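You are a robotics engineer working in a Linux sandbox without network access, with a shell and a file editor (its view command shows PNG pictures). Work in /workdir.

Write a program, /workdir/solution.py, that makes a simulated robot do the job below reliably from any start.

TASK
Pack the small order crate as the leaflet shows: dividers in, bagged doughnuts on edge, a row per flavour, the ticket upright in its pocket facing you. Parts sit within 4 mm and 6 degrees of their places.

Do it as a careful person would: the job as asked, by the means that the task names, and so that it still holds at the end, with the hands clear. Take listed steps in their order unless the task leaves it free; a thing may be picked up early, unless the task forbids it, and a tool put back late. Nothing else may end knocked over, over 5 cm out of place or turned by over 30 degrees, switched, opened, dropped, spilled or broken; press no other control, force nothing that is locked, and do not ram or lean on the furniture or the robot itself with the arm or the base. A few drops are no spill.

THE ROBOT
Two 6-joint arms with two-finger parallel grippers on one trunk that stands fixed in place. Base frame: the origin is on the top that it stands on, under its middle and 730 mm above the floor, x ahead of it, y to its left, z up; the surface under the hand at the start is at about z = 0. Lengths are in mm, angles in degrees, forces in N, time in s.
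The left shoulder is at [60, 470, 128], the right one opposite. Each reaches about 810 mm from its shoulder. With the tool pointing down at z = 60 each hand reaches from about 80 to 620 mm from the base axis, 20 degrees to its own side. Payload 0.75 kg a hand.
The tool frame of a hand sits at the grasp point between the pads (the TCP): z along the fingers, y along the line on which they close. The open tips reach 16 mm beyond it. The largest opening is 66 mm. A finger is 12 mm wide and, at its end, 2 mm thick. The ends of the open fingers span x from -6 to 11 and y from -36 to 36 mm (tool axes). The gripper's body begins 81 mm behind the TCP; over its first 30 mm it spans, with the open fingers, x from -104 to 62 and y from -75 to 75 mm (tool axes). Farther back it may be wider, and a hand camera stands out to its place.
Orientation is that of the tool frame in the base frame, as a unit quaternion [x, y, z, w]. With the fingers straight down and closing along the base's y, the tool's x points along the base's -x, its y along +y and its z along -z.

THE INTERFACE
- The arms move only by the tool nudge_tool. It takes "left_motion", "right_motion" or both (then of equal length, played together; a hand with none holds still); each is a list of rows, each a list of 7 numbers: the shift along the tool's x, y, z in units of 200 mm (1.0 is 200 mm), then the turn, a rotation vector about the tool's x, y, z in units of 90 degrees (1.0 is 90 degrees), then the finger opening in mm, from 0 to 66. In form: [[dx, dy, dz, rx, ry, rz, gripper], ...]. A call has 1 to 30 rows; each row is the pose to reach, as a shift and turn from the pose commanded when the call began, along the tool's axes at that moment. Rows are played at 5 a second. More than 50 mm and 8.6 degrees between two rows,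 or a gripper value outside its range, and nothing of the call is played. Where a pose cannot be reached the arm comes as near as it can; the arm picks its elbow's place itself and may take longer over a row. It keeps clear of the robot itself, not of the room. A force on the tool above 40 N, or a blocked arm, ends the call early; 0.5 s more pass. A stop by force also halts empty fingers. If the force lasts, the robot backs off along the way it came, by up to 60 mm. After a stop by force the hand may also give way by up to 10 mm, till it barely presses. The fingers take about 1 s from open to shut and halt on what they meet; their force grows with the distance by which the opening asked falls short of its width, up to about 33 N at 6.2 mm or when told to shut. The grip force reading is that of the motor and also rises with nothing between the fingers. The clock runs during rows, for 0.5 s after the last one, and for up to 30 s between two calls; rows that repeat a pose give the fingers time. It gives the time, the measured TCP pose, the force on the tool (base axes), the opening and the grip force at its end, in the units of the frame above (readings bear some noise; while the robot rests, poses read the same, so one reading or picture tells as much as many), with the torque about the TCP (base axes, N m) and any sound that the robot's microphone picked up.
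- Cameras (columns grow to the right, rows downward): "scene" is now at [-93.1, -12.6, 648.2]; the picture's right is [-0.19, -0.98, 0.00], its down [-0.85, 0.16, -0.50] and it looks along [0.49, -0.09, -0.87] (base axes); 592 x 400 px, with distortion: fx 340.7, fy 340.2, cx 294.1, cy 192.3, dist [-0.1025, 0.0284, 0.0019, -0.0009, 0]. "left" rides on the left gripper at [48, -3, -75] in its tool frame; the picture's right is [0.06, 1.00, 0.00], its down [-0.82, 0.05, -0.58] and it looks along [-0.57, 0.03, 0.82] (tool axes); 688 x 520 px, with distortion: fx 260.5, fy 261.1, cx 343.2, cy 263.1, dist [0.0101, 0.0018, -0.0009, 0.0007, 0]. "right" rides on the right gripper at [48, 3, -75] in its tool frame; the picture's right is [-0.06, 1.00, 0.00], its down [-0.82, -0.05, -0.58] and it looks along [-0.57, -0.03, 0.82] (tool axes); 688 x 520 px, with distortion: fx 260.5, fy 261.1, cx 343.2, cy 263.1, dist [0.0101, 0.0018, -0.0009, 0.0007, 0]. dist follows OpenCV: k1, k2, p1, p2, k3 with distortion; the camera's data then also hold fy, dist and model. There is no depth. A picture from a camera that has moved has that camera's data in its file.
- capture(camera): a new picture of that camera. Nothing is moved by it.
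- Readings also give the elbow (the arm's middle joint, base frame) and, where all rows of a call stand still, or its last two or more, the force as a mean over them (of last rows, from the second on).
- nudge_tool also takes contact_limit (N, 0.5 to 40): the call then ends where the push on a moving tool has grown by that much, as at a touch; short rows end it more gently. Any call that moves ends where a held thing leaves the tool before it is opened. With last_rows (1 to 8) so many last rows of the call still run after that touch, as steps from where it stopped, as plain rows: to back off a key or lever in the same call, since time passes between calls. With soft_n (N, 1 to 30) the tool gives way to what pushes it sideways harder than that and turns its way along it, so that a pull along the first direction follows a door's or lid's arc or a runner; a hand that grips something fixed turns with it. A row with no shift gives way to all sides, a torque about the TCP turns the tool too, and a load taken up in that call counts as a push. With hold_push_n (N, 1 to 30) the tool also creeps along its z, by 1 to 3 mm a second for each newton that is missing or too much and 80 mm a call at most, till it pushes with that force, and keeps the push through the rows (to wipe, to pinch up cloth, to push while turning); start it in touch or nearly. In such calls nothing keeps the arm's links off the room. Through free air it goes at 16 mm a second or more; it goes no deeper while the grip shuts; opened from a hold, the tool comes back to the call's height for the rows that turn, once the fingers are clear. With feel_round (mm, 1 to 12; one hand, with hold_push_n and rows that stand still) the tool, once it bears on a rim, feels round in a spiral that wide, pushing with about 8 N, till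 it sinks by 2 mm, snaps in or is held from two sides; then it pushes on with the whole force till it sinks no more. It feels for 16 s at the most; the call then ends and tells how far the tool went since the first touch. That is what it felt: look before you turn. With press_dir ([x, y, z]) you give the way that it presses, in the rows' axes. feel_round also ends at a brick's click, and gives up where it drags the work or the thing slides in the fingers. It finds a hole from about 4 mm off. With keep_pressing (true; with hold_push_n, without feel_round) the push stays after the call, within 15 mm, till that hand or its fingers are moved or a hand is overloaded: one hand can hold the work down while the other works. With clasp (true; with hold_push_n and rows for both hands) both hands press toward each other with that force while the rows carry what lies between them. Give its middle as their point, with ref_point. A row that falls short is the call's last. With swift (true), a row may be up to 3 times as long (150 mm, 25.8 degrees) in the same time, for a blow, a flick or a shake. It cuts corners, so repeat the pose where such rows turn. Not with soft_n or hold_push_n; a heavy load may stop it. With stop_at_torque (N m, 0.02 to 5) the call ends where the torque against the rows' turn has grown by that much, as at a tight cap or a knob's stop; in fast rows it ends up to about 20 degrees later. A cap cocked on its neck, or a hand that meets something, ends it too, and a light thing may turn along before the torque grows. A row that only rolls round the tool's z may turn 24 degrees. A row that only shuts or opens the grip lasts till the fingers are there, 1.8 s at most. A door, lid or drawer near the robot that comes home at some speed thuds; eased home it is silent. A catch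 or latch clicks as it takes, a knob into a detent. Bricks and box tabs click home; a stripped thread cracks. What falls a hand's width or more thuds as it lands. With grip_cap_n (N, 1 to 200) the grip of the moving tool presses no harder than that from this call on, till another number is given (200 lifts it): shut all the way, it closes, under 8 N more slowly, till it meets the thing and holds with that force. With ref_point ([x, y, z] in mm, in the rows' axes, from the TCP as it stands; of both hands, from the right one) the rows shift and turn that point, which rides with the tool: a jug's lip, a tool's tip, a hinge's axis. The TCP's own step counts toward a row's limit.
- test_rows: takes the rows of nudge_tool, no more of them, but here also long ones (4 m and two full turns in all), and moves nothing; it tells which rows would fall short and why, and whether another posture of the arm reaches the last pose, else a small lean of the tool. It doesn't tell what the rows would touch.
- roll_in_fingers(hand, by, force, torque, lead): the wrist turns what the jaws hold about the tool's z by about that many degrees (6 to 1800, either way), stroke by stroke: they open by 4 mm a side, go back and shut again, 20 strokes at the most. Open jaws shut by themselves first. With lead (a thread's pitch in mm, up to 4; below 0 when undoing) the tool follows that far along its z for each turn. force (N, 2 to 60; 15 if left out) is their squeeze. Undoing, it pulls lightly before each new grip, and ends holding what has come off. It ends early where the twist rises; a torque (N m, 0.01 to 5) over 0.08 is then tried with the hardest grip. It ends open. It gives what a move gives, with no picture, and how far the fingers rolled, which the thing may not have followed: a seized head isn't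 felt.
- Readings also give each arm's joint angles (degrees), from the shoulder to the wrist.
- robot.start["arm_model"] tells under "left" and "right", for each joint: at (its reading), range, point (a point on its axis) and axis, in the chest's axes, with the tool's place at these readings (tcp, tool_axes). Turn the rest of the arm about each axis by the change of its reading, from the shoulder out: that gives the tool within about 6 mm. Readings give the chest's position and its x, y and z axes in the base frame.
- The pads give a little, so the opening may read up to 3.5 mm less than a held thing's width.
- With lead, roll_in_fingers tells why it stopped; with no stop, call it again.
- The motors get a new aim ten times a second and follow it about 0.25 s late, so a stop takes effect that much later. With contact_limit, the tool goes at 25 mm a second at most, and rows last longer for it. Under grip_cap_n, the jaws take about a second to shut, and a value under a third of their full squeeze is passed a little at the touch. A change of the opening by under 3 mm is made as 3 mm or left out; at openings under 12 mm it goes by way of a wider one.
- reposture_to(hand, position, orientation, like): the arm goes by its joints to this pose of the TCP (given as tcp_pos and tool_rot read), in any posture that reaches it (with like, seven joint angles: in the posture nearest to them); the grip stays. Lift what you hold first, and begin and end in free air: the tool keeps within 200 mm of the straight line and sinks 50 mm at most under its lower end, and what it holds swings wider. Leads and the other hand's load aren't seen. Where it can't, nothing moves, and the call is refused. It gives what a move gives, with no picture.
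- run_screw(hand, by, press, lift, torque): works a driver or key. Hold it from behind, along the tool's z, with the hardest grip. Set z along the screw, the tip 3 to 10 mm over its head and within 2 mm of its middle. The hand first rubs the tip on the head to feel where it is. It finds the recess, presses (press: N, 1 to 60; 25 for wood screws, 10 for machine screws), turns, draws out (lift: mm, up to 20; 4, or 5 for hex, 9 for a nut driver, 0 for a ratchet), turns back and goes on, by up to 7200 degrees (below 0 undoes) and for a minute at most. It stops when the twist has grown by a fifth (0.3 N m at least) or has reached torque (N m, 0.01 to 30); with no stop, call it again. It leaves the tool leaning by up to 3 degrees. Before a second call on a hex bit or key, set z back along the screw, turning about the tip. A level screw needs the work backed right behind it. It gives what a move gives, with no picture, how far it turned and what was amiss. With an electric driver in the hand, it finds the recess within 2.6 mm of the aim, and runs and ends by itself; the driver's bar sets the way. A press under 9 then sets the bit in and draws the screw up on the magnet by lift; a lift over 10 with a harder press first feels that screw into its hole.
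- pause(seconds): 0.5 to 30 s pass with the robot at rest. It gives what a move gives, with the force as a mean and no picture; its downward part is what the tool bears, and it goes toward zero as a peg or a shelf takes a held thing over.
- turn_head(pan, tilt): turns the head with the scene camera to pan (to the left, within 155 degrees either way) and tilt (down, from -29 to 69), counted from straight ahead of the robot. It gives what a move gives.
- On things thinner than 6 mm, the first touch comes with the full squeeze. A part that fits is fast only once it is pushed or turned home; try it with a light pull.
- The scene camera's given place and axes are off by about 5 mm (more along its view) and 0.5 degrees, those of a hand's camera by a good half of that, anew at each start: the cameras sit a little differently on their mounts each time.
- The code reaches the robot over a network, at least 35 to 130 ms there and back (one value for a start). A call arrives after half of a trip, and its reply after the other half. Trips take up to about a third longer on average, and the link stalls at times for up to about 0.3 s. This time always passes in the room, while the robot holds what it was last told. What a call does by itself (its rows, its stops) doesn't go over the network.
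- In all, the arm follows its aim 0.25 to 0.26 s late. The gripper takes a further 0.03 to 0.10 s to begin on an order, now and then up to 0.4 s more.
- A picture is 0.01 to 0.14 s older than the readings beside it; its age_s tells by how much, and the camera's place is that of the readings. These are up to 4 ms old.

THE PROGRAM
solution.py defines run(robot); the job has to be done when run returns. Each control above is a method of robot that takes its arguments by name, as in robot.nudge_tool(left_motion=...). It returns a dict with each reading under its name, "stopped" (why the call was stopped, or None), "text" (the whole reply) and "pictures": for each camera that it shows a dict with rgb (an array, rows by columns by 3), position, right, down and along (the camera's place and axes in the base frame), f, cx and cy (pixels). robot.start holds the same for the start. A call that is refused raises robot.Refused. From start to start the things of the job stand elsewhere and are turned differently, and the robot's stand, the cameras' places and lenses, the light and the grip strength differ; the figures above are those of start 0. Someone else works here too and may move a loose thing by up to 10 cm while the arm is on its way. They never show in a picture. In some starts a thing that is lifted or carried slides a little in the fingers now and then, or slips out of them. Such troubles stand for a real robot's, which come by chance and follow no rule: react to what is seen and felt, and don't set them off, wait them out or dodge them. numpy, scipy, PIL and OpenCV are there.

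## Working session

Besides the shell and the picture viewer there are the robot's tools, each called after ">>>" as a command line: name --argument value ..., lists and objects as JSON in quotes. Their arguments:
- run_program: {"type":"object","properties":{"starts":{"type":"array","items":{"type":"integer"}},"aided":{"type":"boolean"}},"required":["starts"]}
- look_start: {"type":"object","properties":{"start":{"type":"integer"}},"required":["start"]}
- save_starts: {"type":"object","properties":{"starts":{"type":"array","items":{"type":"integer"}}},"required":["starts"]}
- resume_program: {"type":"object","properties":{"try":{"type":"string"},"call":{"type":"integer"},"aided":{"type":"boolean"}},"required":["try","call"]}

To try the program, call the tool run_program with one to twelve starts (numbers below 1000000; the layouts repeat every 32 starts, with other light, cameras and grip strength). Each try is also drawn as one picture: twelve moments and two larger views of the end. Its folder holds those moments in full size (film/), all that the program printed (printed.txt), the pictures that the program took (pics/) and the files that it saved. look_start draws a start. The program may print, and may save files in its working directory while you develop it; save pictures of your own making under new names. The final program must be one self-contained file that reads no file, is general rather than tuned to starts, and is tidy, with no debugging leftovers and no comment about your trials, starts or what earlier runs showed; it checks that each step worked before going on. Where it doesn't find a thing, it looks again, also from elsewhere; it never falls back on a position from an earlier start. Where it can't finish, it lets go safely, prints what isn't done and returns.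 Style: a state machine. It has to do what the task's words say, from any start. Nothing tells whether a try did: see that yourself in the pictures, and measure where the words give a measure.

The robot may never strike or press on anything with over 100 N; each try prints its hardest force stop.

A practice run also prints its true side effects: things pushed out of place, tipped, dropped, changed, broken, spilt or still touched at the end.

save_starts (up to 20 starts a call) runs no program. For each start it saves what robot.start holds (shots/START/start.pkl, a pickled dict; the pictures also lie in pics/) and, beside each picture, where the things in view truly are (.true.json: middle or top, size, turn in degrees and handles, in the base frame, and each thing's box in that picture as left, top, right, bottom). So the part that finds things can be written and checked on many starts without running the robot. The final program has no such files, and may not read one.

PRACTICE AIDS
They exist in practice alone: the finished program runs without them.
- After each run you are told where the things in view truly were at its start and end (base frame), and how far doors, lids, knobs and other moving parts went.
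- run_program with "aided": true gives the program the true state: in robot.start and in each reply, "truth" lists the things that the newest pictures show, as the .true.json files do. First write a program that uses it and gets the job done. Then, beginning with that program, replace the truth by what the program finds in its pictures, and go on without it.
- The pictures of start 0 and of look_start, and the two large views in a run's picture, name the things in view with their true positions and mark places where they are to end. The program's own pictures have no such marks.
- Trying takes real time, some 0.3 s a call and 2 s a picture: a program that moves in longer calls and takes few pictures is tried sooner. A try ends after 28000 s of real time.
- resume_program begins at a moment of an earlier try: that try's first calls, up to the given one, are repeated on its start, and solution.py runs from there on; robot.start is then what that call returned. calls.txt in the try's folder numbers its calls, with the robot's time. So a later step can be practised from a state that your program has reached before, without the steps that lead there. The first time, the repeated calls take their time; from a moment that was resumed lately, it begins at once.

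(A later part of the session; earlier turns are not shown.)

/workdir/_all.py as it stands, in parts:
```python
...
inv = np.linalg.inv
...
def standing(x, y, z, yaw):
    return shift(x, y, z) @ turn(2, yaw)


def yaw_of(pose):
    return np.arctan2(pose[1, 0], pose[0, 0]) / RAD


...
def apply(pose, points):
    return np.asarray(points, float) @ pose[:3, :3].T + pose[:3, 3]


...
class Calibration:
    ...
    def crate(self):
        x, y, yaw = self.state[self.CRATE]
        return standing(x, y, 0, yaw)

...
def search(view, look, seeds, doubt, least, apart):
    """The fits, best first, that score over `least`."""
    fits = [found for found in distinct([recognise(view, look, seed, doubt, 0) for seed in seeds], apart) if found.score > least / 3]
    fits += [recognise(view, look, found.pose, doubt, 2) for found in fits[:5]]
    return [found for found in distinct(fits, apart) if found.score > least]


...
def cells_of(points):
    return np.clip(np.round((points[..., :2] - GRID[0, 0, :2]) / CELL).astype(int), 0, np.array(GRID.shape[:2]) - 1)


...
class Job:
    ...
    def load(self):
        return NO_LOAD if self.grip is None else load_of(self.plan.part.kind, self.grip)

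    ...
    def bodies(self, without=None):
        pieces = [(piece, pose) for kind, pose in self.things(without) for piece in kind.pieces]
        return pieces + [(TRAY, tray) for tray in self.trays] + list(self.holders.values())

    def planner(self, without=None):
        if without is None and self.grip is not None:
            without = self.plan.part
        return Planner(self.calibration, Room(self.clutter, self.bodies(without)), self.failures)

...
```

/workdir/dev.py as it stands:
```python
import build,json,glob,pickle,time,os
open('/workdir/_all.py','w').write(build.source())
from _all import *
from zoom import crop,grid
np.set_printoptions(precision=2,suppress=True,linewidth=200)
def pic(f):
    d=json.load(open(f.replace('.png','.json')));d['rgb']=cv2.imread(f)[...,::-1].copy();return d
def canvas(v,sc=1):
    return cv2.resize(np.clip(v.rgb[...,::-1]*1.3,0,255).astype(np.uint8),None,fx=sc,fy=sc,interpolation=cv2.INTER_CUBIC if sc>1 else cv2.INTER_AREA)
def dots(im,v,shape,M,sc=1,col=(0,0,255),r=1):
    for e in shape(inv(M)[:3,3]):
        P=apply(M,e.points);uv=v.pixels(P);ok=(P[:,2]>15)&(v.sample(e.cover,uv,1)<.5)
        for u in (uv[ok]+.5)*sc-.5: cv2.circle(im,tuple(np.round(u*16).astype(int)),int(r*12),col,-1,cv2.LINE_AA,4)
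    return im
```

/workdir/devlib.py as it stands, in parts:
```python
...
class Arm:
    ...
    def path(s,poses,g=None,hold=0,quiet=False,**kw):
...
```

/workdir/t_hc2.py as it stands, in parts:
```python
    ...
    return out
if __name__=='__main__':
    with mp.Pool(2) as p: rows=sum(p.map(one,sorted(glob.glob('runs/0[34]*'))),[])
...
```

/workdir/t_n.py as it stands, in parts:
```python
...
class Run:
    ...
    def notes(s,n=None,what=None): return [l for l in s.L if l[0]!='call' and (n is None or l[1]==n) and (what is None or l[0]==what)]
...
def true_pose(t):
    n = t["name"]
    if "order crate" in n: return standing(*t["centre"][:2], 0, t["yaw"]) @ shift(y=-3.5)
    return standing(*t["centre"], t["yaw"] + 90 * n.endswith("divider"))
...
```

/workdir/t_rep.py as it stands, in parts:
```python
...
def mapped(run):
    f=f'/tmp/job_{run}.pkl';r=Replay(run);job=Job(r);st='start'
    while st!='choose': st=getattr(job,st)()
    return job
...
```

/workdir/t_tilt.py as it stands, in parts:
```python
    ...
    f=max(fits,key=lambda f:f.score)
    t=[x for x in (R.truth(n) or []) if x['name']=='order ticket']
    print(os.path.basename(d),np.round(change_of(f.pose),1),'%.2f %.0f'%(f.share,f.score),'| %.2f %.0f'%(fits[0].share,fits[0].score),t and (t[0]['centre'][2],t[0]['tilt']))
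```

View /workdir/pics/a.png

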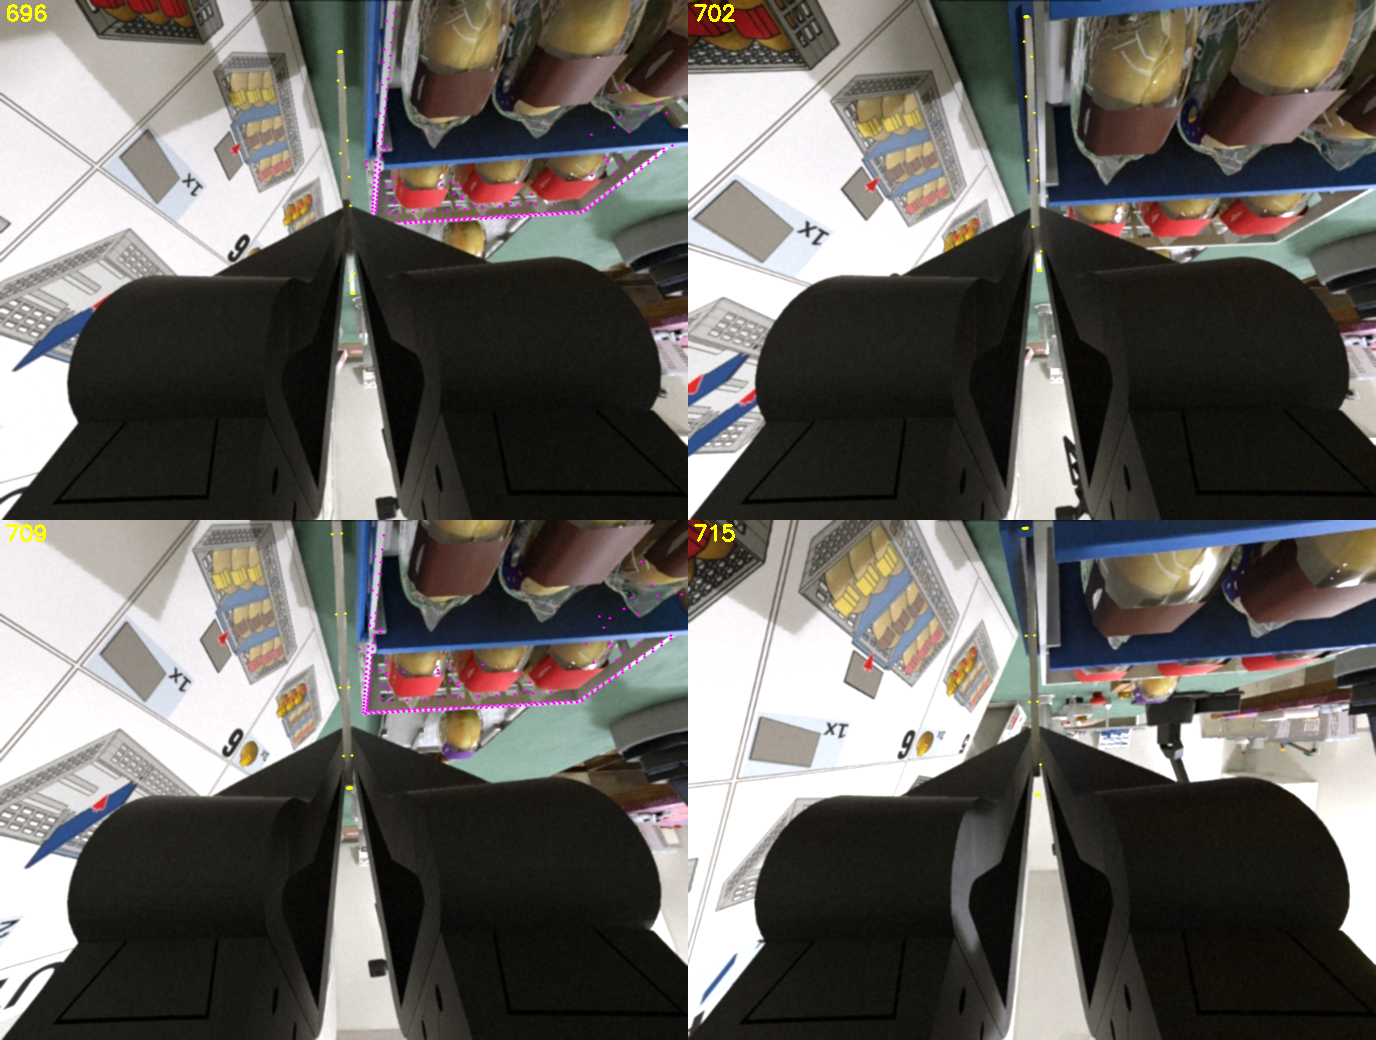

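```bash
cd /workdir && export OMP_NUM_THREADS=1 OPENBLAS_NUM_THREADS=1; cat parts/p4_shapes.py | sed -n 1,163p
```

```text
# ---------------------------------------------------------------------------- the things' shapes

# The crate's origin is on the table under its middle; x runs along it, y toward the pocket.
CRATE = np.array([125.0, 96.5, 69.0])     # half length, half width, height
WALL, SLOT_X = 3.0, 41.5


def crate_walls():
    """Each wall's outward normal, its direction, its distance from the middle and its half length."""
    return [(sign * np.eye(3)[k], np.eye(3)[1 - k], CRATE[k], CRATE[1 - k]) for k in (0, 1) for sign in (-1, 1)]


def box(half_x, half_y, low, high):
    return np.array(list(product((-half_x, half_x), (-half_y, half_y), (low, high))), float)


CRATE_PIECES = [box(*CRATE[:2], 0, WALL), *(box(*(abs(way) * half + abs(out) * WALL / 2)[:2], 0, CRATE[2]) + out * (far - WALL / 2)
                                            for out, way, far, half in crate_walls()), box(40, 3, 40, 73) + 100 * Y]


def crate_edges():
    """The rim, the feet of the walls, and the windows and ribs with the normals of their faces."""
    top, rim, feet, detail, faces = Z * CRATE[2], [], [], [], []
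    for out, way, far, half in crate_walls():
        rim.append((out * far - way * half + top, out * far + way * half + top, -out))
        rim.append((out * (far - WALL) - way * (half - WALL) + top, out * (far - WALL) + way * (half - WALL) + top, out))
        feet.append((out * far - way * half, out * far + way * half, Z))
        count, pitch, width = (10, 16.05, 12.07) if out[0] else (14, 15.54, 11.66)
        for column, row, face in product((np.arange(count) - (count - 1) / 2) * pitch, range(3), (out, -out)):
            if out[0] or abs(abs(column) - SLOT_X) > 14:
                sill = out * far + (face - out) * WALL / 2 + way * column + Z * (17 + 15.38 * row)
                side, up = way * width / 2, Z * 11.4
                detail += [(sill - side, sill + side, -face), (sill - side + up, sill + side + up, 0 * Z)]
                detail += [(sill + k * side + up / 2, sill + k * side + up, 0 * Z) for k in (-1, 1)]
                faces += [(face, face), (face, face), (face, -way), (face, way)]
    for x, sign, k in product((-SLOT_X, SLOT_X), (-1, 1), (-1, 1)):
        back, front = sign * (CRATE[1] - WALL), sign * (CRATE[1] - WALL - 7)
        for half, inward in ((6.1, -k * X), (3.9, k * X)):
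            detail.append(((x + k * half, back, CRATE[2]), (x + k * half, front, CRATE[2]), inward))
            faces.append((Z, Z))
        for low, (half, face) in product(range(10, 60, 10), ((6.1, -k * X), (2.4, k * X))):
            detail.append(((x + k * half, front, low), (x + k * half, front, low + 10), 0 * Z))
            faces.append((-sign * Y, face))
    return (lines(rim, "light", "not crate"), lines(feet, "not table", "not crate", 8),
            lines(detail, "light", "not crate", 99), np.array(faces))


CRATE_RIM, CRATE_FEET, CRATE_DETAIL, CRATE_FACES = crate_edges()


def crate_outline(eye):
    points = CRATE_FEET.points
    facing = ((abs(points[:, :2]) > CRATE[:2] - 0.1) & (eye[:2] * np.sign(points[:, :2]) > CRATE[:2] + 10)).any(1)
    return [CRATE_RIM, only(CRATE_FEET, facing)]


def crate_shape(eye):
    points = CRATE_DETAIL.points
    sight = unit(eye - points)
    facing = (np.einsum("nij,nj->ni", CRATE_FACES, sight) > [0.2, 0.02]).all(1)
    at_rim = points[:, :2] + sight[:, :2] * ((CRATE[2] - points[:, 2:]) / np.maximum(sight[:, 2:], 0.01))
    inside = (abs(points[:, :2]) < CRATE[:2] - 1).all(1)
    return crate_outline(eye) + [only(CRATE_DETAIL, facing & (~inside | (abs(at_rim) < CRATE[:2] - WALL).all(1)))]


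# The tip, the inner and the outer edge of a finger as its camera sees them; y counts from the pad.
FINGER = np.array([[(10.3, -0.1, 16.55), (4.9, -0.05, 16.85), -Y],
                   [(-3.0, 0.42, 11.6), (-24.44, 6.44, -46.8), -Y],
                   [(9.44, 3.2, 13.24), (18.61, 24.07, -33.41), Y]])


def finger_shape(opening):
    finger = FINGER + np.array([1, 1, 0])[:, None] * Y * opening / 2
    edges = lines(np.r_[finger, finger * [1, -1, 1]], "bright", "nothing", 2.0)
    return lambda eye: [edges]


# A part's origin is its middle; x runs along it, y through its faces and z up.
FLAVOURS = ("strawberry", "chocolate", "pineapple", "blueberry")
DOUGHNUT = box(36, 20.5, -36, 36)
DOUGHNUT_PIECES = [box(36, 20.5, -22, 22), box(36, 11, -36, 36)]    # the bag narrows toward its top and its foot
BUN = np.array([(radius * np.cos(angle), side * y, radius * np.sin(angle))
                for radius, y in ((34.0, 4), (31.5, 11), (25, 16), (15, 18.5)) for side in (-1, 1)
                for angle in np.arange(0, 360, 10) * RAD])
BAND_HALF_WIDTH = 10.5
BAND_WING = np.array([(0, 20.0, 20.0), (0, 19.0, 25.0), (0, 16.5, 30.7), (0, 12.0, 35.0)])
BAND_FOLD = np.r_[BAND_WING, BAND_WING[::-1] * [1, -1, 1]]
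BAND_NORMALS = unit(np.cross(X, BAND_FOLD[:-1] - BAND_FOLD[1:]))
# Points of the surface with their normals.
BAND_SKIN = np.array([(point + x * X, normal) for x in (-6, 0, 6) for point, normal in zip((BAND_FOLD[1:] + BAND_FOLD[:-1]) / 2, BAND_NORMALS)])
BUN_SKIN = np.array([(point, unit(point * [1, 3, 1])) for point in BUN[::4] if abs(point[0]) > BAND_HALF_WIDTH + 4 or point[2] < 12])


def doughnut_shape(flavour):
    """The bun's silhouette and the edges of the band that is folded over its top."""
    fold, normals, wing = BAND_FOLD, BAND_NORMALS, X * BAND_HALF_WIDTH
    sides = np.array([[(a + k * wing, b + k * wing, -k * X) for k in (-1, 1)] for a, b in zip(fold, fold[1:])])
    folds = np.array([(point - wing, point + wing, inward) for point, inward in zip(fold[1:], -normals[1:] - normals[:-1])])

    def shape(eye):
        facing = (unit(eye - fold[1:]) * normals).sum(1) > 0.05
        bun = outline(BUN, eye, "warm", 3.5)
        bare = (abs(bun.points[:, 0]) > BAND_HALF_WIDTH + 7) | (bun.points[:, 2] < -10)
        band = np.r_[sides[facing].reshape(-1, 3, 3), folds[facing[:-1] != facing[1:]]]
        return [only(bun, bare), lines(band, flavour, spacing=2.5)]
    return shape


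DIVIDER, DIVIDER_HOLDER, DIVIDER_PITCH = box(92.5, 2, -38, 38), box(60, 38, -46, -20), 40.0
TICKET, TICKET_BLOCK = box(35, 1, -31, 31), box(39, 20, -39, -15)
TRAY = box(86, 95, 4, 16)


def corners(body, eye, feature, count):
    """A box's edges along y, for an eye that is near and looks along its x: all that then fix its x and z."""
    middle, across = body.mean(0), Y * body[:, 1].max() / 2
    rims, creases = [], []
    for corner in body[body[:, 1] > 0] * (1, 0, 1) if 3 * abs(eye[1]) < norm(eye) < 320 else []:
        facing = ((eye - corner) * (corner - middle) > 0).sum()
        rims += [(corner - across, corner + across, unit(middle - corner))] * int(facing == 1)
        creases += [(corner - across, corner + across, 0 * Z)] * int(facing == 2)
    return [lines(group, name, "nothing", 2 * across[1] / count) for group, name in ((rims, feature), (creases, "light"))]


def divider_shape(eye):
    side = Y * np.sign(eye[1])
    crease = [(2 * side + (-90, 0, 38), 2 * side + (90, 0, 38), -side)] if abs(eye[1]) > 8 else []
    return [outline(DIVIDER, eye, "blue", 3), lines(crease, "light"), *corners(DIVIDER, eye, "blue", 8)]


def divider_pair_shape(eye):
    return [edges for side in (-1, 1) for edges in placed(divider_shape, shift(y=side * DIVIDER_PITCH / 2))(eye)]


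def divided(crate, dividers):
    """A shape of the crate with the tops of dividers at these poses, which show even when it is full."""
    def shape(eye):
        cards = [edges for pose in dividers for edges in placed(divider_shape, pose)(eye)[:2]]
        return crate(eye) + [only(edges, edges.points[:, 2] > CRATE[2] + 9)._replace(cover="hand") for edges in cards]
    return shape


def ticket_shape(eye):
    return [outline(TICKET, eye, "paper", 2), *corners(TICKET, eye, "paper", 8)]


def ticket_in_block_shape(eye):
    block = outline(TICKET_BLOCK, eye, "wood", 3)
    crossing = block.points + (eye - block.points) * (block.points[:, 1:2] / (block.points[:, 1:2] - eye[1] + 1e-9))
    hidden = (block.points[:, 1] * eye[1] < 0) & (abs(eye[1]) > 1) & (abs(crossing) < TICKET[-1] + 2).all(1)
    return [*(only(edges, edges.points[:, 2] > -13) for edges in ticket_shape(eye)),
            only(block, ~hidden), corners(TICKET_BLOCK, eye, "wood", 10)[1]]


def held_card_shape(body, feature):
    """A card as the camera of the hand that holds it sees it: a strip, of which mainly the ends tell."""
    return lambda eye: [outline(body, eye, feature, 16), corners(body, eye, feature, 10)[0]]


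def tray_shape(eye):
    return [outline(TRAY, eye, "not table", 5, "not crate")]
```

```bash
cd /workdir && cat t_tk.py; cat t_tk2.py | head -30
```

```text
import glob,re
for kind in ('ticket','divider'):
  out=[]
  for f in sorted(glob.glob('runs/0[3-9]*/notes.txt')):
    txt=open(f).read()
    for seg in re.split(r'\n(?=\[\d+\] plan )',txt):
        if not re.match(r'\[\d+\] plan '+kind,seg) or 'entered' not in seg: continue
        s=''.join('.' if m=='True' else 'x' for m in re.findall(r'seated (True|False)',seg))+('D' if 'DROPPED' in seg else '')
        lean=re.search(r'(left|right) lean (-?\d+)',seg).group(2)
        out.append((s,f[5:-10],lean))
  print(kind,len(out),'clean',sum(o[0]=='.' for o in out)); print([o for o in out if o[0]!='.'])
import glob,re,numpy as np
np.set_printoptions(precision=2,suppress=True)
num=lambda s:np.array(s.split(),float)
for kind in ('ticket',):
  out=[]
  for f in sorted(glob.glob('runs/0[3-9]*/notes.txt')):
    txt=open(f).read()
    for seg in re.split(r'\n(?=\[\d+\] plan )',txt):
        if not re.match(r'\[\d+\] plan '+kind,seg) or 'entered' not in seg: continue
        pre=seg[:seg.index('hover')]
        if 'held' not in pre: continue
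        te=re.findall(r'held [\d.]+ .*true-err \[(.*?)\]',pre)
        h=num(re.search(r'hover \[(.*?)\]',seg).group(1))
        m=re.search(r'entered (True|False) \[(.*?)\]',seg); e=num(m.group(2))
        s=re.search(r'seated (True|False) \[(.*?)\]',seg)
        side,lean=re.search(r'(left|right) lean (-?\d+)',seg).groups()
        nh=int(re.search(r'\[(\d+)\] hover',seg).group(1))-int(re.findall(r'\[(\d+)\] held',pre)[-1])
        out.append((h[1],f[5:-10],side,lean,m.group(1),'h',h[[0,1,2]].tolist(),'e',e[[0,1,2]].tolist(),'s',num(s.group(2))[[0,1]].tolist(),'te',te and num(te[-1])[:2].tolist(),nh))
  for o in sorted(out): print(*o[1:])
```

```bash
cd /workdir && export OMP_NUM_THREADS=1 OPENBLAS_NUM_THREADS=1 && cat > t_tk3.py <<'E'
from t_n import *
import re
out=[]
for f in sorted(glob.glob('runs/04[0-9]*/notes.txt')+glob.glob('runs/05*/notes.txt')):
    txt=open(f).read()
    segs=[seg for seg in re.split(r'\n(?=\[\d+\] plan )',txt) if re.match(r'\[\d+\] plan ticket',seg) and 'entered' in seg]
    if not segs: continue
    L=pickle.load(open(f.replace('notes.txt','log.pkl'),'rb'))
    calls={l[1]:l[4] for l in L if l[0]=='call'}
    seg=segs[0]
    n=int(re.search(r'\[(\d+)\] hover',seg).group(1));m=int(re.search(r'\[(\d+)\] entered',seg).group(1))
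    def rel(n):
        T=calls[n].get('truth') or []
        c=[t for t in T if 'order crate' in t['name']];t=[t for t in T if t['name']=='order ticket']
        if not c or not t: return None
        d=inv(true_pose(c[0]))@true_pose(t[0]);return '%5.1f %5.1f %3d yaw%2d tilt%2d'%(d[0,3],d[1,3]-98.9,d[2,3],round(yaw_of(d)),t[0]['tilt'])
    s=''.join('.' if m=='True' else 'x' for m in re.findall(r'seated (True|False)',seg))
    side,lean=re.search(r'(left|right) lean (-?\d+)',seg).groups()
    h=re.search(r'hover \[(.*?)\]',seg).group(1).split()
    print(f[5:-10],side[0],lean,'%-4s'%s,'est',h[0],h[1],'| hover',rel(n),'| next',rel(n+1),'| ent',rel(m-1))
E
python t_tk3.py
```

```text
040_start7 l 40 .    est -0.1 0. | hover  -2.1  -1.2 113 yaw 0 tilt 0 | next  -1.0  -0.2  94 yaw 0 tilt 0 | ent  -1.0  -0.2  94 yaw 0 tilt 0
043_start12 l 15 .    est -0.2 -0. | hover  -1.0  -0.2 111 yaw 0 tilt 0 | next  -1.1  -1.2  91 yaw 0 tilt 0 | ent  -1.1  -1.2  91 yaw 0 tilt 0
043_start21 l 5 .    est -0. -1.2 | hover   0.0  -1.4 111 yaw 0 tilt 0 | next   1.0  -0.4  92 yaw 0 tilt 0 | ent   1.0  -0.4  92 yaw 0 tilt 0
043_start23 r 50 .    est 0.1 -0.2 | hover   1.0  -0.4 110 yaw 0 tilt 0 | next   0.0  -0.4  90 yaw 0 tilt 0 | ent   0.0  -0.4  90 yaw 0 tilt 0
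043_start28 r 30 .    est 1.1 -0.3 | hover   1.7  -0.4 110 yaw 0 tilt 0 | next   1.7  -0.4  92 yaw 0 tilt 0 | ent   1.7  -0.4  92 yaw 0 tilt 0
044_start101 l 30 .    est -0.3 0.6 | hover  -1.0   0.6 112 yaw 0 tilt 0 | next  -1.0  -1.4  89 yaw 0 tilt 0 | ent  -1.0  -1.4  89 yaw 0 tilt 0
044_start104 l 20 .    est 0.2 -0.3 | hover   0.6  -1.2 111 yaw 0 tilt 0 | next   0.6  -1.2 101 yaw 0 tilt 1 | ent  -0.4  -0.1  92 yaw 0 tilt 1
044_start105 l 30 .    est 0.2 -0.2 | hover   0.0  -0.4 112 yaw 0 tilt 0 | next   1.0  -1.4  97 yaw 0 tilt 0 | ent   1.0  -1.4  97 yaw 0 tilt 0
044_start110 l 0 .    est 0.6 -0.1 | hover   1.0  -0.4 114 yaw 0 tilt 0 | next   1.0  -0.4  96 yaw 0 tilt 0 | ent   1.0  -0.4  96 yaw 0 tilt 0
044_start114 r 40 .    est 0.5 -0.4 | hover   0.0  -0.4 119 yaw 0 tilt20 | next  -1.0  -0.4 100 yaw 0 tilt20 | ent  -1.0  -0.4 100 yaw 0 tilt20
044_start116 l 10 .    est 1.4 0.5 | hover   1.3   0.6 112 yaw 0 tilt 1 | next   0.3   0.6 101 yaw 1 tilt 1 | ent  -0.6  -1.4  97 yaw 0 tilt 1
044_start121 l 30 xx.  est -0.8 0.4 | hover  -0.7  -0.4 110 yaw 0 tilt 0 | next   0.4  -1.4  88 yaw 0 tilt 0 | ent   0.4  -1.4  88 yaw 0 tilt 0
044_start122 l 30 x.   est -0.7 0.4 | hover   6.6  -1.5 106 yaw 0 tilt 3 | next   9.7   0.4 105 yaw 0 tilt 2 | ent   9.7   0.4 105 yaw 0 tilt 1
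044_start126 l 45 .    est -1.2 0.3 | hover  -1.3  -0.4 112 yaw 0 tilt 0 | next  -1.3  -0.4  94 yaw 0 tilt 0 | ent  -1.3  -0.4  94 yaw 0 tilt 0
044_start96 l 40 .    est -0.8 0.3 | hover  -1.0   0.6 110 yaw 0 tilt 0 | next  -1.0  -0.4  88 yaw 0 tilt 1 | ent  -1.0  -0.4  88 yaw 0 tilt 1
044_start99 l 45 .    est 0.6 0.4 | hover   1.0   1.6 112 yaw 0 tilt 0 | next  -1.0  -0.4  89 yaw 0 tilt 1 | ent  -1.0  -0.4  89 yaw 0 tilt 1
045_start113 l 20 .    est 0.1 0.1 | hover  -3.0  -0.4 119 yaw 0 tilt21 | next  -4.0  -0.4  98 yaw 0 tilt21 | ent  -4.0  -0.4  98 yaw 0 tilt21
045_start7 l 40 xxxxxxx est -1.2 -0.1 | hover  -3.1  -1.1 118 yaw 0 tilt19 | next  -3.0  -0.1  97 yaw 0 tilt19 | ent  -3.0  -0.1  97 yaw 0 tilt19
046_start114 r 40 xxxxxxx est -0.2 0.2 | hover   0.0   0.6 117 yaw 0 tilt21 | next   0.0  -0.4  98 yaw 0 tilt21 | ent   0.0  -0.4  98 yaw 0 tilt21
046_start7 l 40 xxxxxxx est -0.1 0.4 | hover  -2.0  -0.2 118 yaw 0 tilt20 | next  -3.1  -1.1  96 yaw 0 tilt20 | ent  -3.1  -1.1  96 yaw 0 tilt20
047_start22 l 35 .    est -1.4 -0.4 | hover  -2.9  -1.8 110 yaw 0 tilt 0 | next  -0.9  -2.0  90 yaw 0 tilt 0 | ent  -0.9  -2.0  90 yaw 0 tilt 0
047_start6 l 35 .    est 0. -0.6 | hover   0.4  -1.4 112 yaw-1 tilt 0 | next   0.3  -0.4  92 yaw 0 tilt 0 | ent   0.3  -0.4  92 yaw 0 tilt 0
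047_start7 l 40 .    est -0.3 -0.7 | hover  -1.1  -1.2 108 yaw 0 tilt 1 | next  -0.1  -1.3  90 yaw 0 tilt 1 | ent  -0.1  -1.3  90 yaw 0 tilt 1
048_start11 l 30 .    est 0.3 -1. | hover  -1.0  -1.4 110 yaw 0 tilt 0 | next  -1.0  -1.4  94 yaw 0 tilt 0 | ent  -1.0  -1.4  94 yaw 0 tilt 0
048_start2 l 25 .    est -1.3 0.4 | hover  -2.9  -1.8 113 yaw 0 tilt 1 | next  -0.9  -2.0  96 yaw 1 tilt 1 | ent  -0.9  -2.0  96 yaw 1 tilt 1
049_start128 l 45 x.   est -0.1 -0.2 | hover   0.0  -0.4 113 yaw 0 tilt 0 | next   1.0  -0.4 101 yaw 0 tilt 2 | ent   1.0  -0.4 101 yaw 0 tilt 1
049_start131 l 40 .    est 0.7 0.6 | hover   2.0   0.6 112 yaw-1 tilt 1 | next   1.3   0.6 102 yaw 0 tilt 0 | ent  -0.7  -0.4  95 yaw 0 tilt 0
049_start133 l 25 .    est 0.8 -0.6 | hover  -1.0  -1.4 111 yaw 0 tilt 0 | next  -2.0  -0.4  91 yaw 1 tilt 1 | ent  -2.0  -0.4  91 yaw 1 tilt 1
049_start136 l 25 x.   est 0. -1. | hover  -1.9  -1.9 111 yaw 1 tilt 0 | next  -0.9  -2.0 102 yaw 0 tilt 2 | ent   0.1  -2.1 102 yaw 1 tilt 1
049_start139 l 30 x.   est -0.1 0.2 | hover  -0.3  -0.4 111 yaw 0 tilt 0 | next  -0.3  -0.4  95 yaw 0 tilt 0 | ent  -0.3  -0.4  95 yaw 0 tilt 0
049_start140 l 20 .    est 0.4 -0.1 | hover   0.3  -0.4 111 yaw 0 tilt 0 | next   0.3  -0.4 101 yaw 0 tilt 1 | ent   0.3  -0.4  96 yaw 0 tilt 1
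049_start143 l 35 xxxxxx est -0.5 -1.3 | hover  -1.0  -2.4 109 yaw 0 tilt 0 | next   0.0  -1.4  98 yaw 0 tilt 1 | ent  -2.6  -1.4  91 yaw 1 tilt20
049_start146 r 40 .    est -0.2 0.5 | hover  -1.0   0.6 111 yaw-1 tilt 1 | next  -1.0  -0.4  91 yaw 0 tilt 1 | ent  -1.0  -0.4  91 yaw 0 tilt 1
049_start148 l 10 .    est 0.2 0.5 | hover   1.0  -0.4 105 yaw 0 tilt 1 | next   1.0  -0.4  85 yaw 0 tilt 1 | ent   1.0  -0.4  85 yaw 0 tilt 1
049_start151 r 45 xx.  est 1.1 0.4 | hover   1.0  -0.4 110 yaw 0 tilt 0 | next   0.0  -0.4  90 yaw 0 tilt 1 | ent  17.3  -0.9 101 yaw-3 tilt 3
049_start153 l 30 .    est -0. -0.5 | hover  -1.6  -1.4 112 yaw 0 tilt 0 | next   0.0  -1.4  92 yaw 0 tilt 0 | ent   0.0  -1.4  92 yaw 0 tilt 0
049_start157 l 35 .    est -0.9 -0.5 | hover   0.0  -1.4 111 yaw 0 tilt 1 | next   0.0  -1.4  89 yaw 0 tilt 0 | ent   0.0  -1.4  89 yaw 0 tilt 0
050_start168 l 20 x.   est 0. 0.1 | hover   2.0  -1.1 111 yaw-1 tilt 0 | next   2.0  -1.1 102 yaw-1 tilt 1 | ent   0.4  -1.0 102 yaw 0 tilt 1
050_start185 l 30 xxx. est 0.4 -0.5 | hover   0.4  -2.4 113 yaw 0 tilt 0 | next   0.4  -2.4 102 yaw 0 tilt 1 | ent   0.4  -1.4  87 yaw 1 tilt 1
051_start193 l 10 .    est -0.3 -0.2 | hover   1.0  -0.4 110 yaw 0 tilt 0 | next   1.0  -0.4 101 yaw 0 tilt 0 | ent   0.0  -1.4  94 yaw 0 tilt 0
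051_start194 l 35 .    est -0.9 -0.1 | hover   0.0  -1.4 110 yaw 0 tilt 0 | next   0.0  -0.4  95 yaw 0 tilt 0 | ent   0.0  -0.4  95 yaw 0 tilt 0
051_start198 l 40 .    est 0.7 -0.2 | hover   1.4  -1.4 114 yaw 0 tilt 1 | next   0.3  -0.4  93 yaw 0 tilt 0 | ent   0.3  -0.4  93 yaw 0 tilt 0
051_start199 l 35 .    est -0.7 -0.5 | hover  -0.1  -1.3 112 yaw 1 tilt 3 | next  -1.7  -0.3  99 yaw 1 tilt 4 | ent  -2.7  -1.2  89 yaw 1 tilt 3
051_start202 l 15 .    est 0.7 -0.1 | hover   1.0  -0.4 110 yaw 0 tilt 0 | next   0.0  -0.4  91 yaw 0 tilt 0 | ent   0.0  -0.4  91 yaw 0 tilt 0
051_start213 l 5 .    est -0.2 0. | hover   1.3  -1.4 111 yaw 0 tilt 0 | next   0.3  -1.4  91 yaw 0 tilt 0 | ent   0.3  -1.4  91 yaw 0 tilt 0
051_start214 l 30 .    est 0. -0.6 | hover  -0.8  -1.0 109 yaw 0 tilt 0 | next   0.3  -0.1  91 yaw 0 tilt 0 | ent   0.3  -0.1  91 yaw 0 tilt 0
051_start219 l 15 .    est 0.1 -0.2 | hover   1.7  -0.4 110 yaw 0 tilt 0 | next   0.6  -1.4  92 yaw-1 tilt 0 | ent   0.6  -1.4  92 yaw-1 tilt 0
051_start220 r 30 xx   est 0.8 0.3 | hover   2.7  -0.4 110 yaw 0 tilt 0 | next  -0.3  -0.4  99 yaw-1 tilt 8 | ent  -2.3  -0.3  96 yaw-1 tilt13
```

```bash
cd /workdir && python - <<'E'
import glob,re,collections
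C=collections.Counter();N=collections.Counter()
for f in sorted(glob.glob('runs/0*/notes.txt')):
    txt=open(f).read()
    for seg in re.split(r'\n(?=\[\d+\] plan )',txt):
        m=re.match(r'\[\d+\] plan (\w+)',seg)
        if not m: continue
        k=m.group(1); k='doughnut' if k in('strawberry','chocolate','pineapple') else k
        N[k]+=1
        if 'DROPPED' in seg or 'INJECT' in seg: continue
        t=re.search(r'TROUBLE (\w+): .*(left the tool|left the fingers)',seg)
        if t:
            C[k]+=1
            if k!='doughnut': print(f[5:-10],k,t.group(1),t.group(2))
print(C,N)
E
cat x_card.py | head -30
```

```text
034_start20 crate grasp left the tool
034_start20 crate set_down left the tool
048_start8 divider insert left the fingers
051_start213 crate set_down left the tool
051_start216 crate set_down left the tool
Counter({'doughnut': 83, 'crate': 4, 'divider': 1}) Counter({'doughnut': 1381, 'divider': 236, 'ticket': 120, 'crate': 65})
# ---- fault injection: a card is let go when it has just entered its place
RND = np.random.default_rng(int(time.time()))
_entered = Job.has_entered
def has_entered(job, depth):
    ok = _entered(job, depth)
    if ok and job.plan.part.kind.name in CARD_PLAY and not job.seatings[job.plan.place] and RND.random() < 0.3:
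        job.arm.grip(20); job.arm.grip(0); say("DROPPED", job.plan.place.name)
        raise Slipped("dropped on purpose")
    return ok
Job.has_entered = has_entered
```

```bash
cd /workdir
cat t_rep.py rep.py | head -60; ls runs/051_start196 runs/051_start196/pics | head -30; head -5 runs/051_start196/calls.txt
```

```text
from t_n import *
import _all
_all.note=lambda *a:None
class Replay:
    Refused=type('Refused',(Exception,),{})
    def __init__(s,run):
        s.R=Run(run);st=int(s.R.dir.split('start')[1]);s.calls=[l for l in s.R.L if l[0]=='call'];s.k=0
        s.start=dict(pickle.load(open(f'shots/{st}/start.pkl','rb'))) if st<32 else dict(s.R.L[0][4])
        if st>=32: s.start['pictures']={c:pic(f'{s.R.dir}/pics/000_{c}.png') for c in('scene','left','right')}
    def __getattr__(s,name):
        def call(**kw):
            if name=='capture':
                while s.calls[s.k][2]!='capture': s.k+=1
                l=s.calls[s.k];s.k+=1;c,f=s.R.files[l[1]];assert c==kw['camera'],(c,kw);return {'pictures':{c:pic(f)}}
            l=s.calls[s.k]
            if l[2]=='capture': return [x for x in s.calls[:s.k] if x[2]!='capture'][-1][4]
            s.k+=1;return l[4]
        return call
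def mapped(run):
    f=f'/tmp/job_{run}.pkl';r=Replay(run);job=Job(r);st='start'
    while st!='choose': st=getattr(job,st)()
    return job
def top(job,extra=(),sc=3):
    H=job.planner().room.heights;im=cv2.applyColorMap(np.clip(np.sqrt(H/280)*255,0,255).astype(np.uint8),cv2.COLORMAP_VIRIDIS);im[H==0]=255
    im=cv2.resize(im,None,fx=sc,fy=sc,interpolation=0)
    for b,p in list(extra): cv2.polylines(im,[cv2.convexHull((cells_of(apply(p,b))[:,::-1]*sc).astype(np.int32))],True,(0,0,255),1)
    return im[::-1,::-1][25*sc:190*sc,30*sc:310*sc]
import pickle,numpy as np,sys
from kin import *
np.set_printoptions(precision=2,suppress=True,linewidth=200)
for run in ['009_start8','009_start12']:
    L=pickle.load(open(f'runs/{run}/log.pkl','rb'))
    D={}
    for e in L:
        if e[0]=='rep':
            _,s,k,mode,tgt,r=e
            q=ik(s,r[s+'_tcp_pos'],Rot.from_quat(r[s+'_tool_rot']).as_matrix())
            D.setdefault((s,k,mode),[]).append(np.r_[q-tgt,np.array(r[s+'_tcp_pos'])-fk(s,tgt)[0]])
    for k,v in D.items():
        v=np.array(v)
        if k[2]<10: print(k,v.mean(0),'sd',v.std(0,ddof=1)[[0,1,2,3,4,5,6,7,8]], 'creep',(D[(k[0],k[1],20+k[2])][0]-v[-1])[6:])
runs/051_start196:
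calls.txt
film
film.png
log.pkl
notes.txt
pics
printed.txt
solution.py

runs/051_start196/pics:
000_left.json
000_left.png
000_right.json
000_right.png
000_scene.json
000_scene.png
007_scene.json
007_scene.png
009_scene.json
009_scene.png
011_scene.json
011_scene.png
014_right.json
014_right.png
016_right.json
016_right.png
019_right.json
019_right.png
024_left.json
1 0.8 s reposture_to
2 4.0 s nudge_tool
3 4.8 s reposture_to
4 8.2 s nudge_tool
5 9.5 s turn_head
```

```bash
cd /workdir && export OMP_NUM_THREADS=1 OPENBLAS_NUM_THREADS=1 && cat > t_turn.py <<'E'
from t_rep import *
job=mapped(sys.argv[1])
pickle.dump((job.clutter,job.bodies(job.crate),job.crate.pose,[(p.kind.name,p.pose) for p in job.parts],job.calibration.state),open(f'/tmp/w_{sys.argv[1]}.pkl','wb'))
pl=job.planner(job.crate)
H=pl.room.heights;im=cv2.applyColorMap(np.clip(np.sqrt(H/280)*255,0,255).astype(np.uint8),cv2.COLORMAP_VIRIDIS);im[H==0]=255
sc=4;im=cv2.resize(im,None,fx=sc,fy=sc,interpolation=0)
for b,p in [(job.crate.kind.body,job.crate.pose),(job.crate.kind.body,standing(340,-140,0,-90))]: cv2.polylines(im,[cv2.convexHull((cells_of(apply(p,b))[:,::-1]*sc).astype(np.int32))],True,(0,0,255),1)
cv2.imwrite('pics/a.png',im[::-1,::-1][25*sc:190*sc,30*sc:310*sc])
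E
python t_turn.py 051_start196; grep -h "plan crate" runs/0[34]*_start4/notes.txt runs/0[34]*_start{36,68,100,132,164}/notes.txt 2>/dev/null | cut -c1-150; grep -h "plan crate" runs/04[4-9]*/notes.txt runs/05*/notes.txt | cut -c1-110
```

```text
[24] plan crate [341.6 -82.3] right lean 0 True grasp rest 1 cost 0.9 [300. -70.] true-err [ 2.2 -0.9  0.   0.
[24] plan crate [ 239.5 -125.6] right lean 0 True grasp rest 1 cost 1.2 [ 210. -130.] true-err [-1.6  0.4  0. 
[24] plan crate [306.4  -9.1] right lean 0 True grasp rest 1 cost 0.7 [230.   0.] true-err [ 4.8 -0.6  0.  -0.
[26] plan crate [209.7 -44.9] left lean 0 True grasp rest 1 cost 3.2 [220. -40.] true-err [-0.6  1.4  0.   0.5
[24] plan crate [ 237.6 -178.7] right lean 0 True grasp rest 1 cost 3.2 [ 280. -190.] true-err [ 2.1 -0.5  0. 
[24] plan crate [251.8 -98.5] right lean 15 True grasp rest 1 cost 6.3 [170. -70.] true-err [0.  1.  0.  0.7] 
[23] plan crate [ 375.9 -125.8] right lean 0 True grasp rest 1 cost 2.0 [360. -70.] true-err [-1.1 -1.3  0.  -
[24] plan crate [ 215.1 -171.3] right lean 0 True grasp rest 1 cost 2.6 [ 260. -170.] true-err [-3.1  1.7  0. 
[26] plan crate [209.2 -44.7] left lean 0 True grasp rest 1 cost 3.5 [240. -40.] true-err [-0.   1.2  0.   0.5
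[24] plan crate [ 237.5 -178.7] right lean 0 True grasp rest 1 cost 3.2 [ 280. -190.] true-err [ 2.2 -0.5  0. 
[26] plan crate [208.6 -44.5] left lean 0 True grasp rest 1 cost 3.2 [220. -40.] true-err [0.6 1.1 0.  0.5] ti
[24] plan crate [ 237.7 -178.5] right lean 0 True grasp rest 1 cost 3.2 [ 280. -190.] true-err [ 2.1 -0.7  0. 
[25] plan crate [248.9 -99.7] right lean 0 True grasp rest 1 cost 4.0 [200. -70.] true-err [-2.7 -0.5  0.   0.
[43] plan crate [283.4 -46.9] right lean 0 True grasp rest 1 cost 5.3 [200. -80.] true-err [-3.2 -0.7  0.   0.
[23] plan crate [ 375.5 -126.1] right lean 0 True grasp rest 1 cost 2.4 [360. -80.] true-err [-1.5 -1.6  0.  -
[24] plan crate [ 214.3 -170.8] right lean 0 True grasp rest 1 cost 4.0 [ 270. -150.] true-err [-2.3  1.2  0. 
[24] plan crate [342.8 -81. ] right lean 0 True grasp rest 1 cost 0.7 [300. -60.] true-err [ 3.5 -1.9  0.   0.
[24] plan crate [ 234.7 -177.4] right lean 0 True grasp rest 1 cost 4.4 [ 280. -190.] true-err [ 5.2 -1.3  0. 
[25] plan crate [252.7 -97.2] right lean 0 True grasp rest 1 cost 4.3 [210. -60.] true-err [0.8 2.4 0.  0.4] t
[24] plan crate [ 172.9 -281.8] right lean 0 True grasp rest 1 cost 8.5 [ 250. -250.] true-err [-5.9 -1.2  0. 
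[25] plan crate [217.5  23.5] left lean 0 True grasp rest 1 cost 0.1 [270. -20.] true-err [ 3.4 -3.   0.  -0.3
[23] plan crate [ 371.7 -134.4] left lean -15 True grasp rest 1 cost 4.8 [120. 210.] true-err [-2.  -3.4  0.  
[25] plan crate [303.4 -44.3] left lean 0 True grasp rest 1 cost 0.3 [290. -20.] true-err [-0.6 -0.2  0.   0.5
[26] plan crate [275.4 -20.8] left lean 0 True grasp rest 1 cost 0.1 [230. -20.] true-err [ 3.3 -2.6  0.  -0.1
[24] plan crate [206.5  -6.4] right lean 15 True grasp rest 1 cost 1.7 [210. -10.] true-err [2.8 0.2 0.  0.3] 
[54] plan crate [214.4  -0.7] right lean 0 True grasp rest 1 cost 12.0 [210. -10.] true-err [ 2.1  1.2  0.  -0
[78] plan crate [213.1  -0.1] left lean 0 True grasp rest 1 cost 12.3 [210. -10.] true-err [ 1.6  1.5  0.  -0.
[140] plan crate [210.2  -0. ] right lean 15 True grasp rest 1 cost 2.4 [210. -10.] true-err [ 1.7  2.4  0.  -
[201] plan crate [206.4   0.1] right lean -15 True grasp rest 1 cost 2.7 [210. -10.] true-err [1.7 2.3 0.  0.7
[262] plan crate [204.    0.4] left lean -15 True grasp rest 1 cost 3.2 [210. -10.] true-err [1.  2.6 0.  0.7]
[326] plan crate [200.6   0.9] left lean 15 True grasp rest 1 cost 3.8 [210. -10.] true-err [ 1.6  2.   0.  -0
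[25] plan crate [220.3 -78.8] right lean 0 True grasp rest 1 cost 0.3 [200. -70.] true-err [-0.1  1.3  0.  -0.
```

View /workdir/pics/a.png

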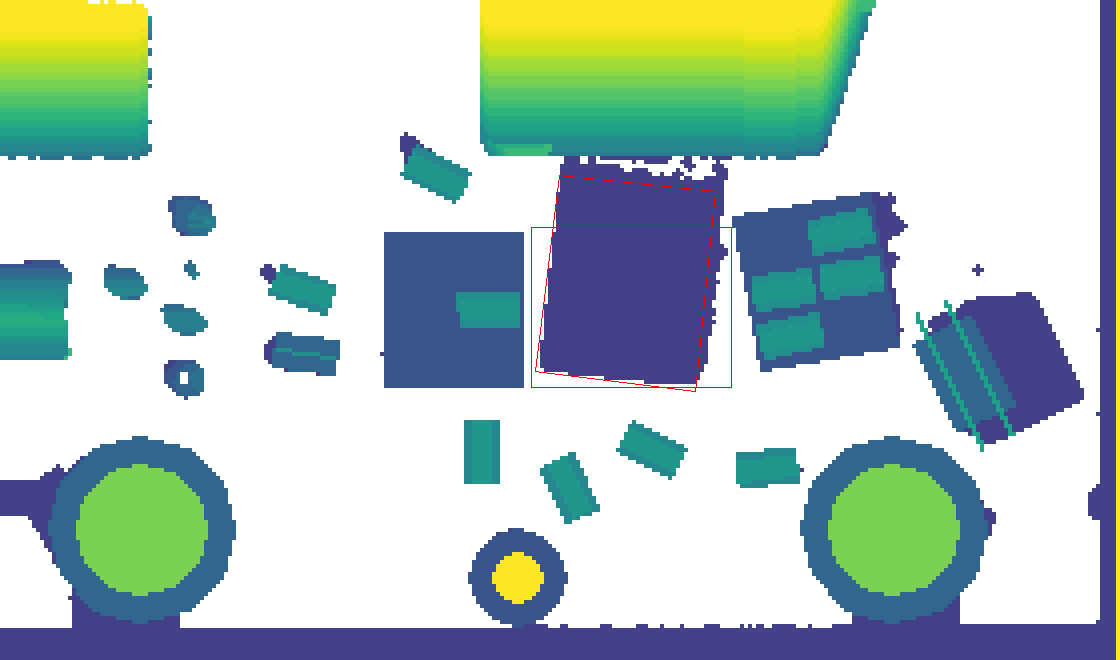

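```bash
cd /workdir && export OMP_NUM_THREADS=1 OPENBLAS_NUM_THREADS=1 && cat > t_worlds.py <<'E'
from t_rep import *
from multiprocessing import Pool
os.makedirs('worlds',exist_ok=True)
def one(d):
    run=d[5:];f=f'worlds/{run}.pkl'
    if os.path.exists(f): return
    try:
        job=mapped(run)
        pickle.dump((job.clutter,job.trays,{k:v[1] for k,v in job.holders.items()},job.crate.pose,[(p.kind.name,p.pose) for p in job.parts],job.calibration.state),open(f,'wb'))
    except BaseException as e: print(run,repr(e)[:80],flush=True)
if __name__=='__main__':
    D=sorted(glob.glob('runs/0[3-9]*_start*'),reverse=True);n=Counter();keep=[]
    for d in D:
        s=int(d.split('start')[1])
        if os.path.exists(d+'/log.pkl') and n[s%32]<3 and s not in [int(k.split('start')[1]) for k in keep]: n[s%32]+=1;keep.append(d)
    print(sorted(n.items()))
    with Pool(2) as p: p.map(one,keep,1)
E
python t_worlds.py; ls worlds | wc -l
```

```text
[(0, 2), (1, 1), (2, 2), (3, 2), (4, 1), (5, 3), (6, 2), (7, 2), (8, 3), (9, 1), (10, 1), (11, 3), (12, 2), (13, 1), (14, 1), (15, 2), (16, 1), (17, 1), (18, 2), (19, 1), (20, 3), (21, 2), (22, 2), (23, 2), (24, 2), (25, 3), (26, 2), (27, 2), (28, 2), (29, 2), (30, 3), (31, 1)]
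Still running in the background as job /tmp/bash_jobs.1000/1aa3a3c42735 (pid 18395).
```

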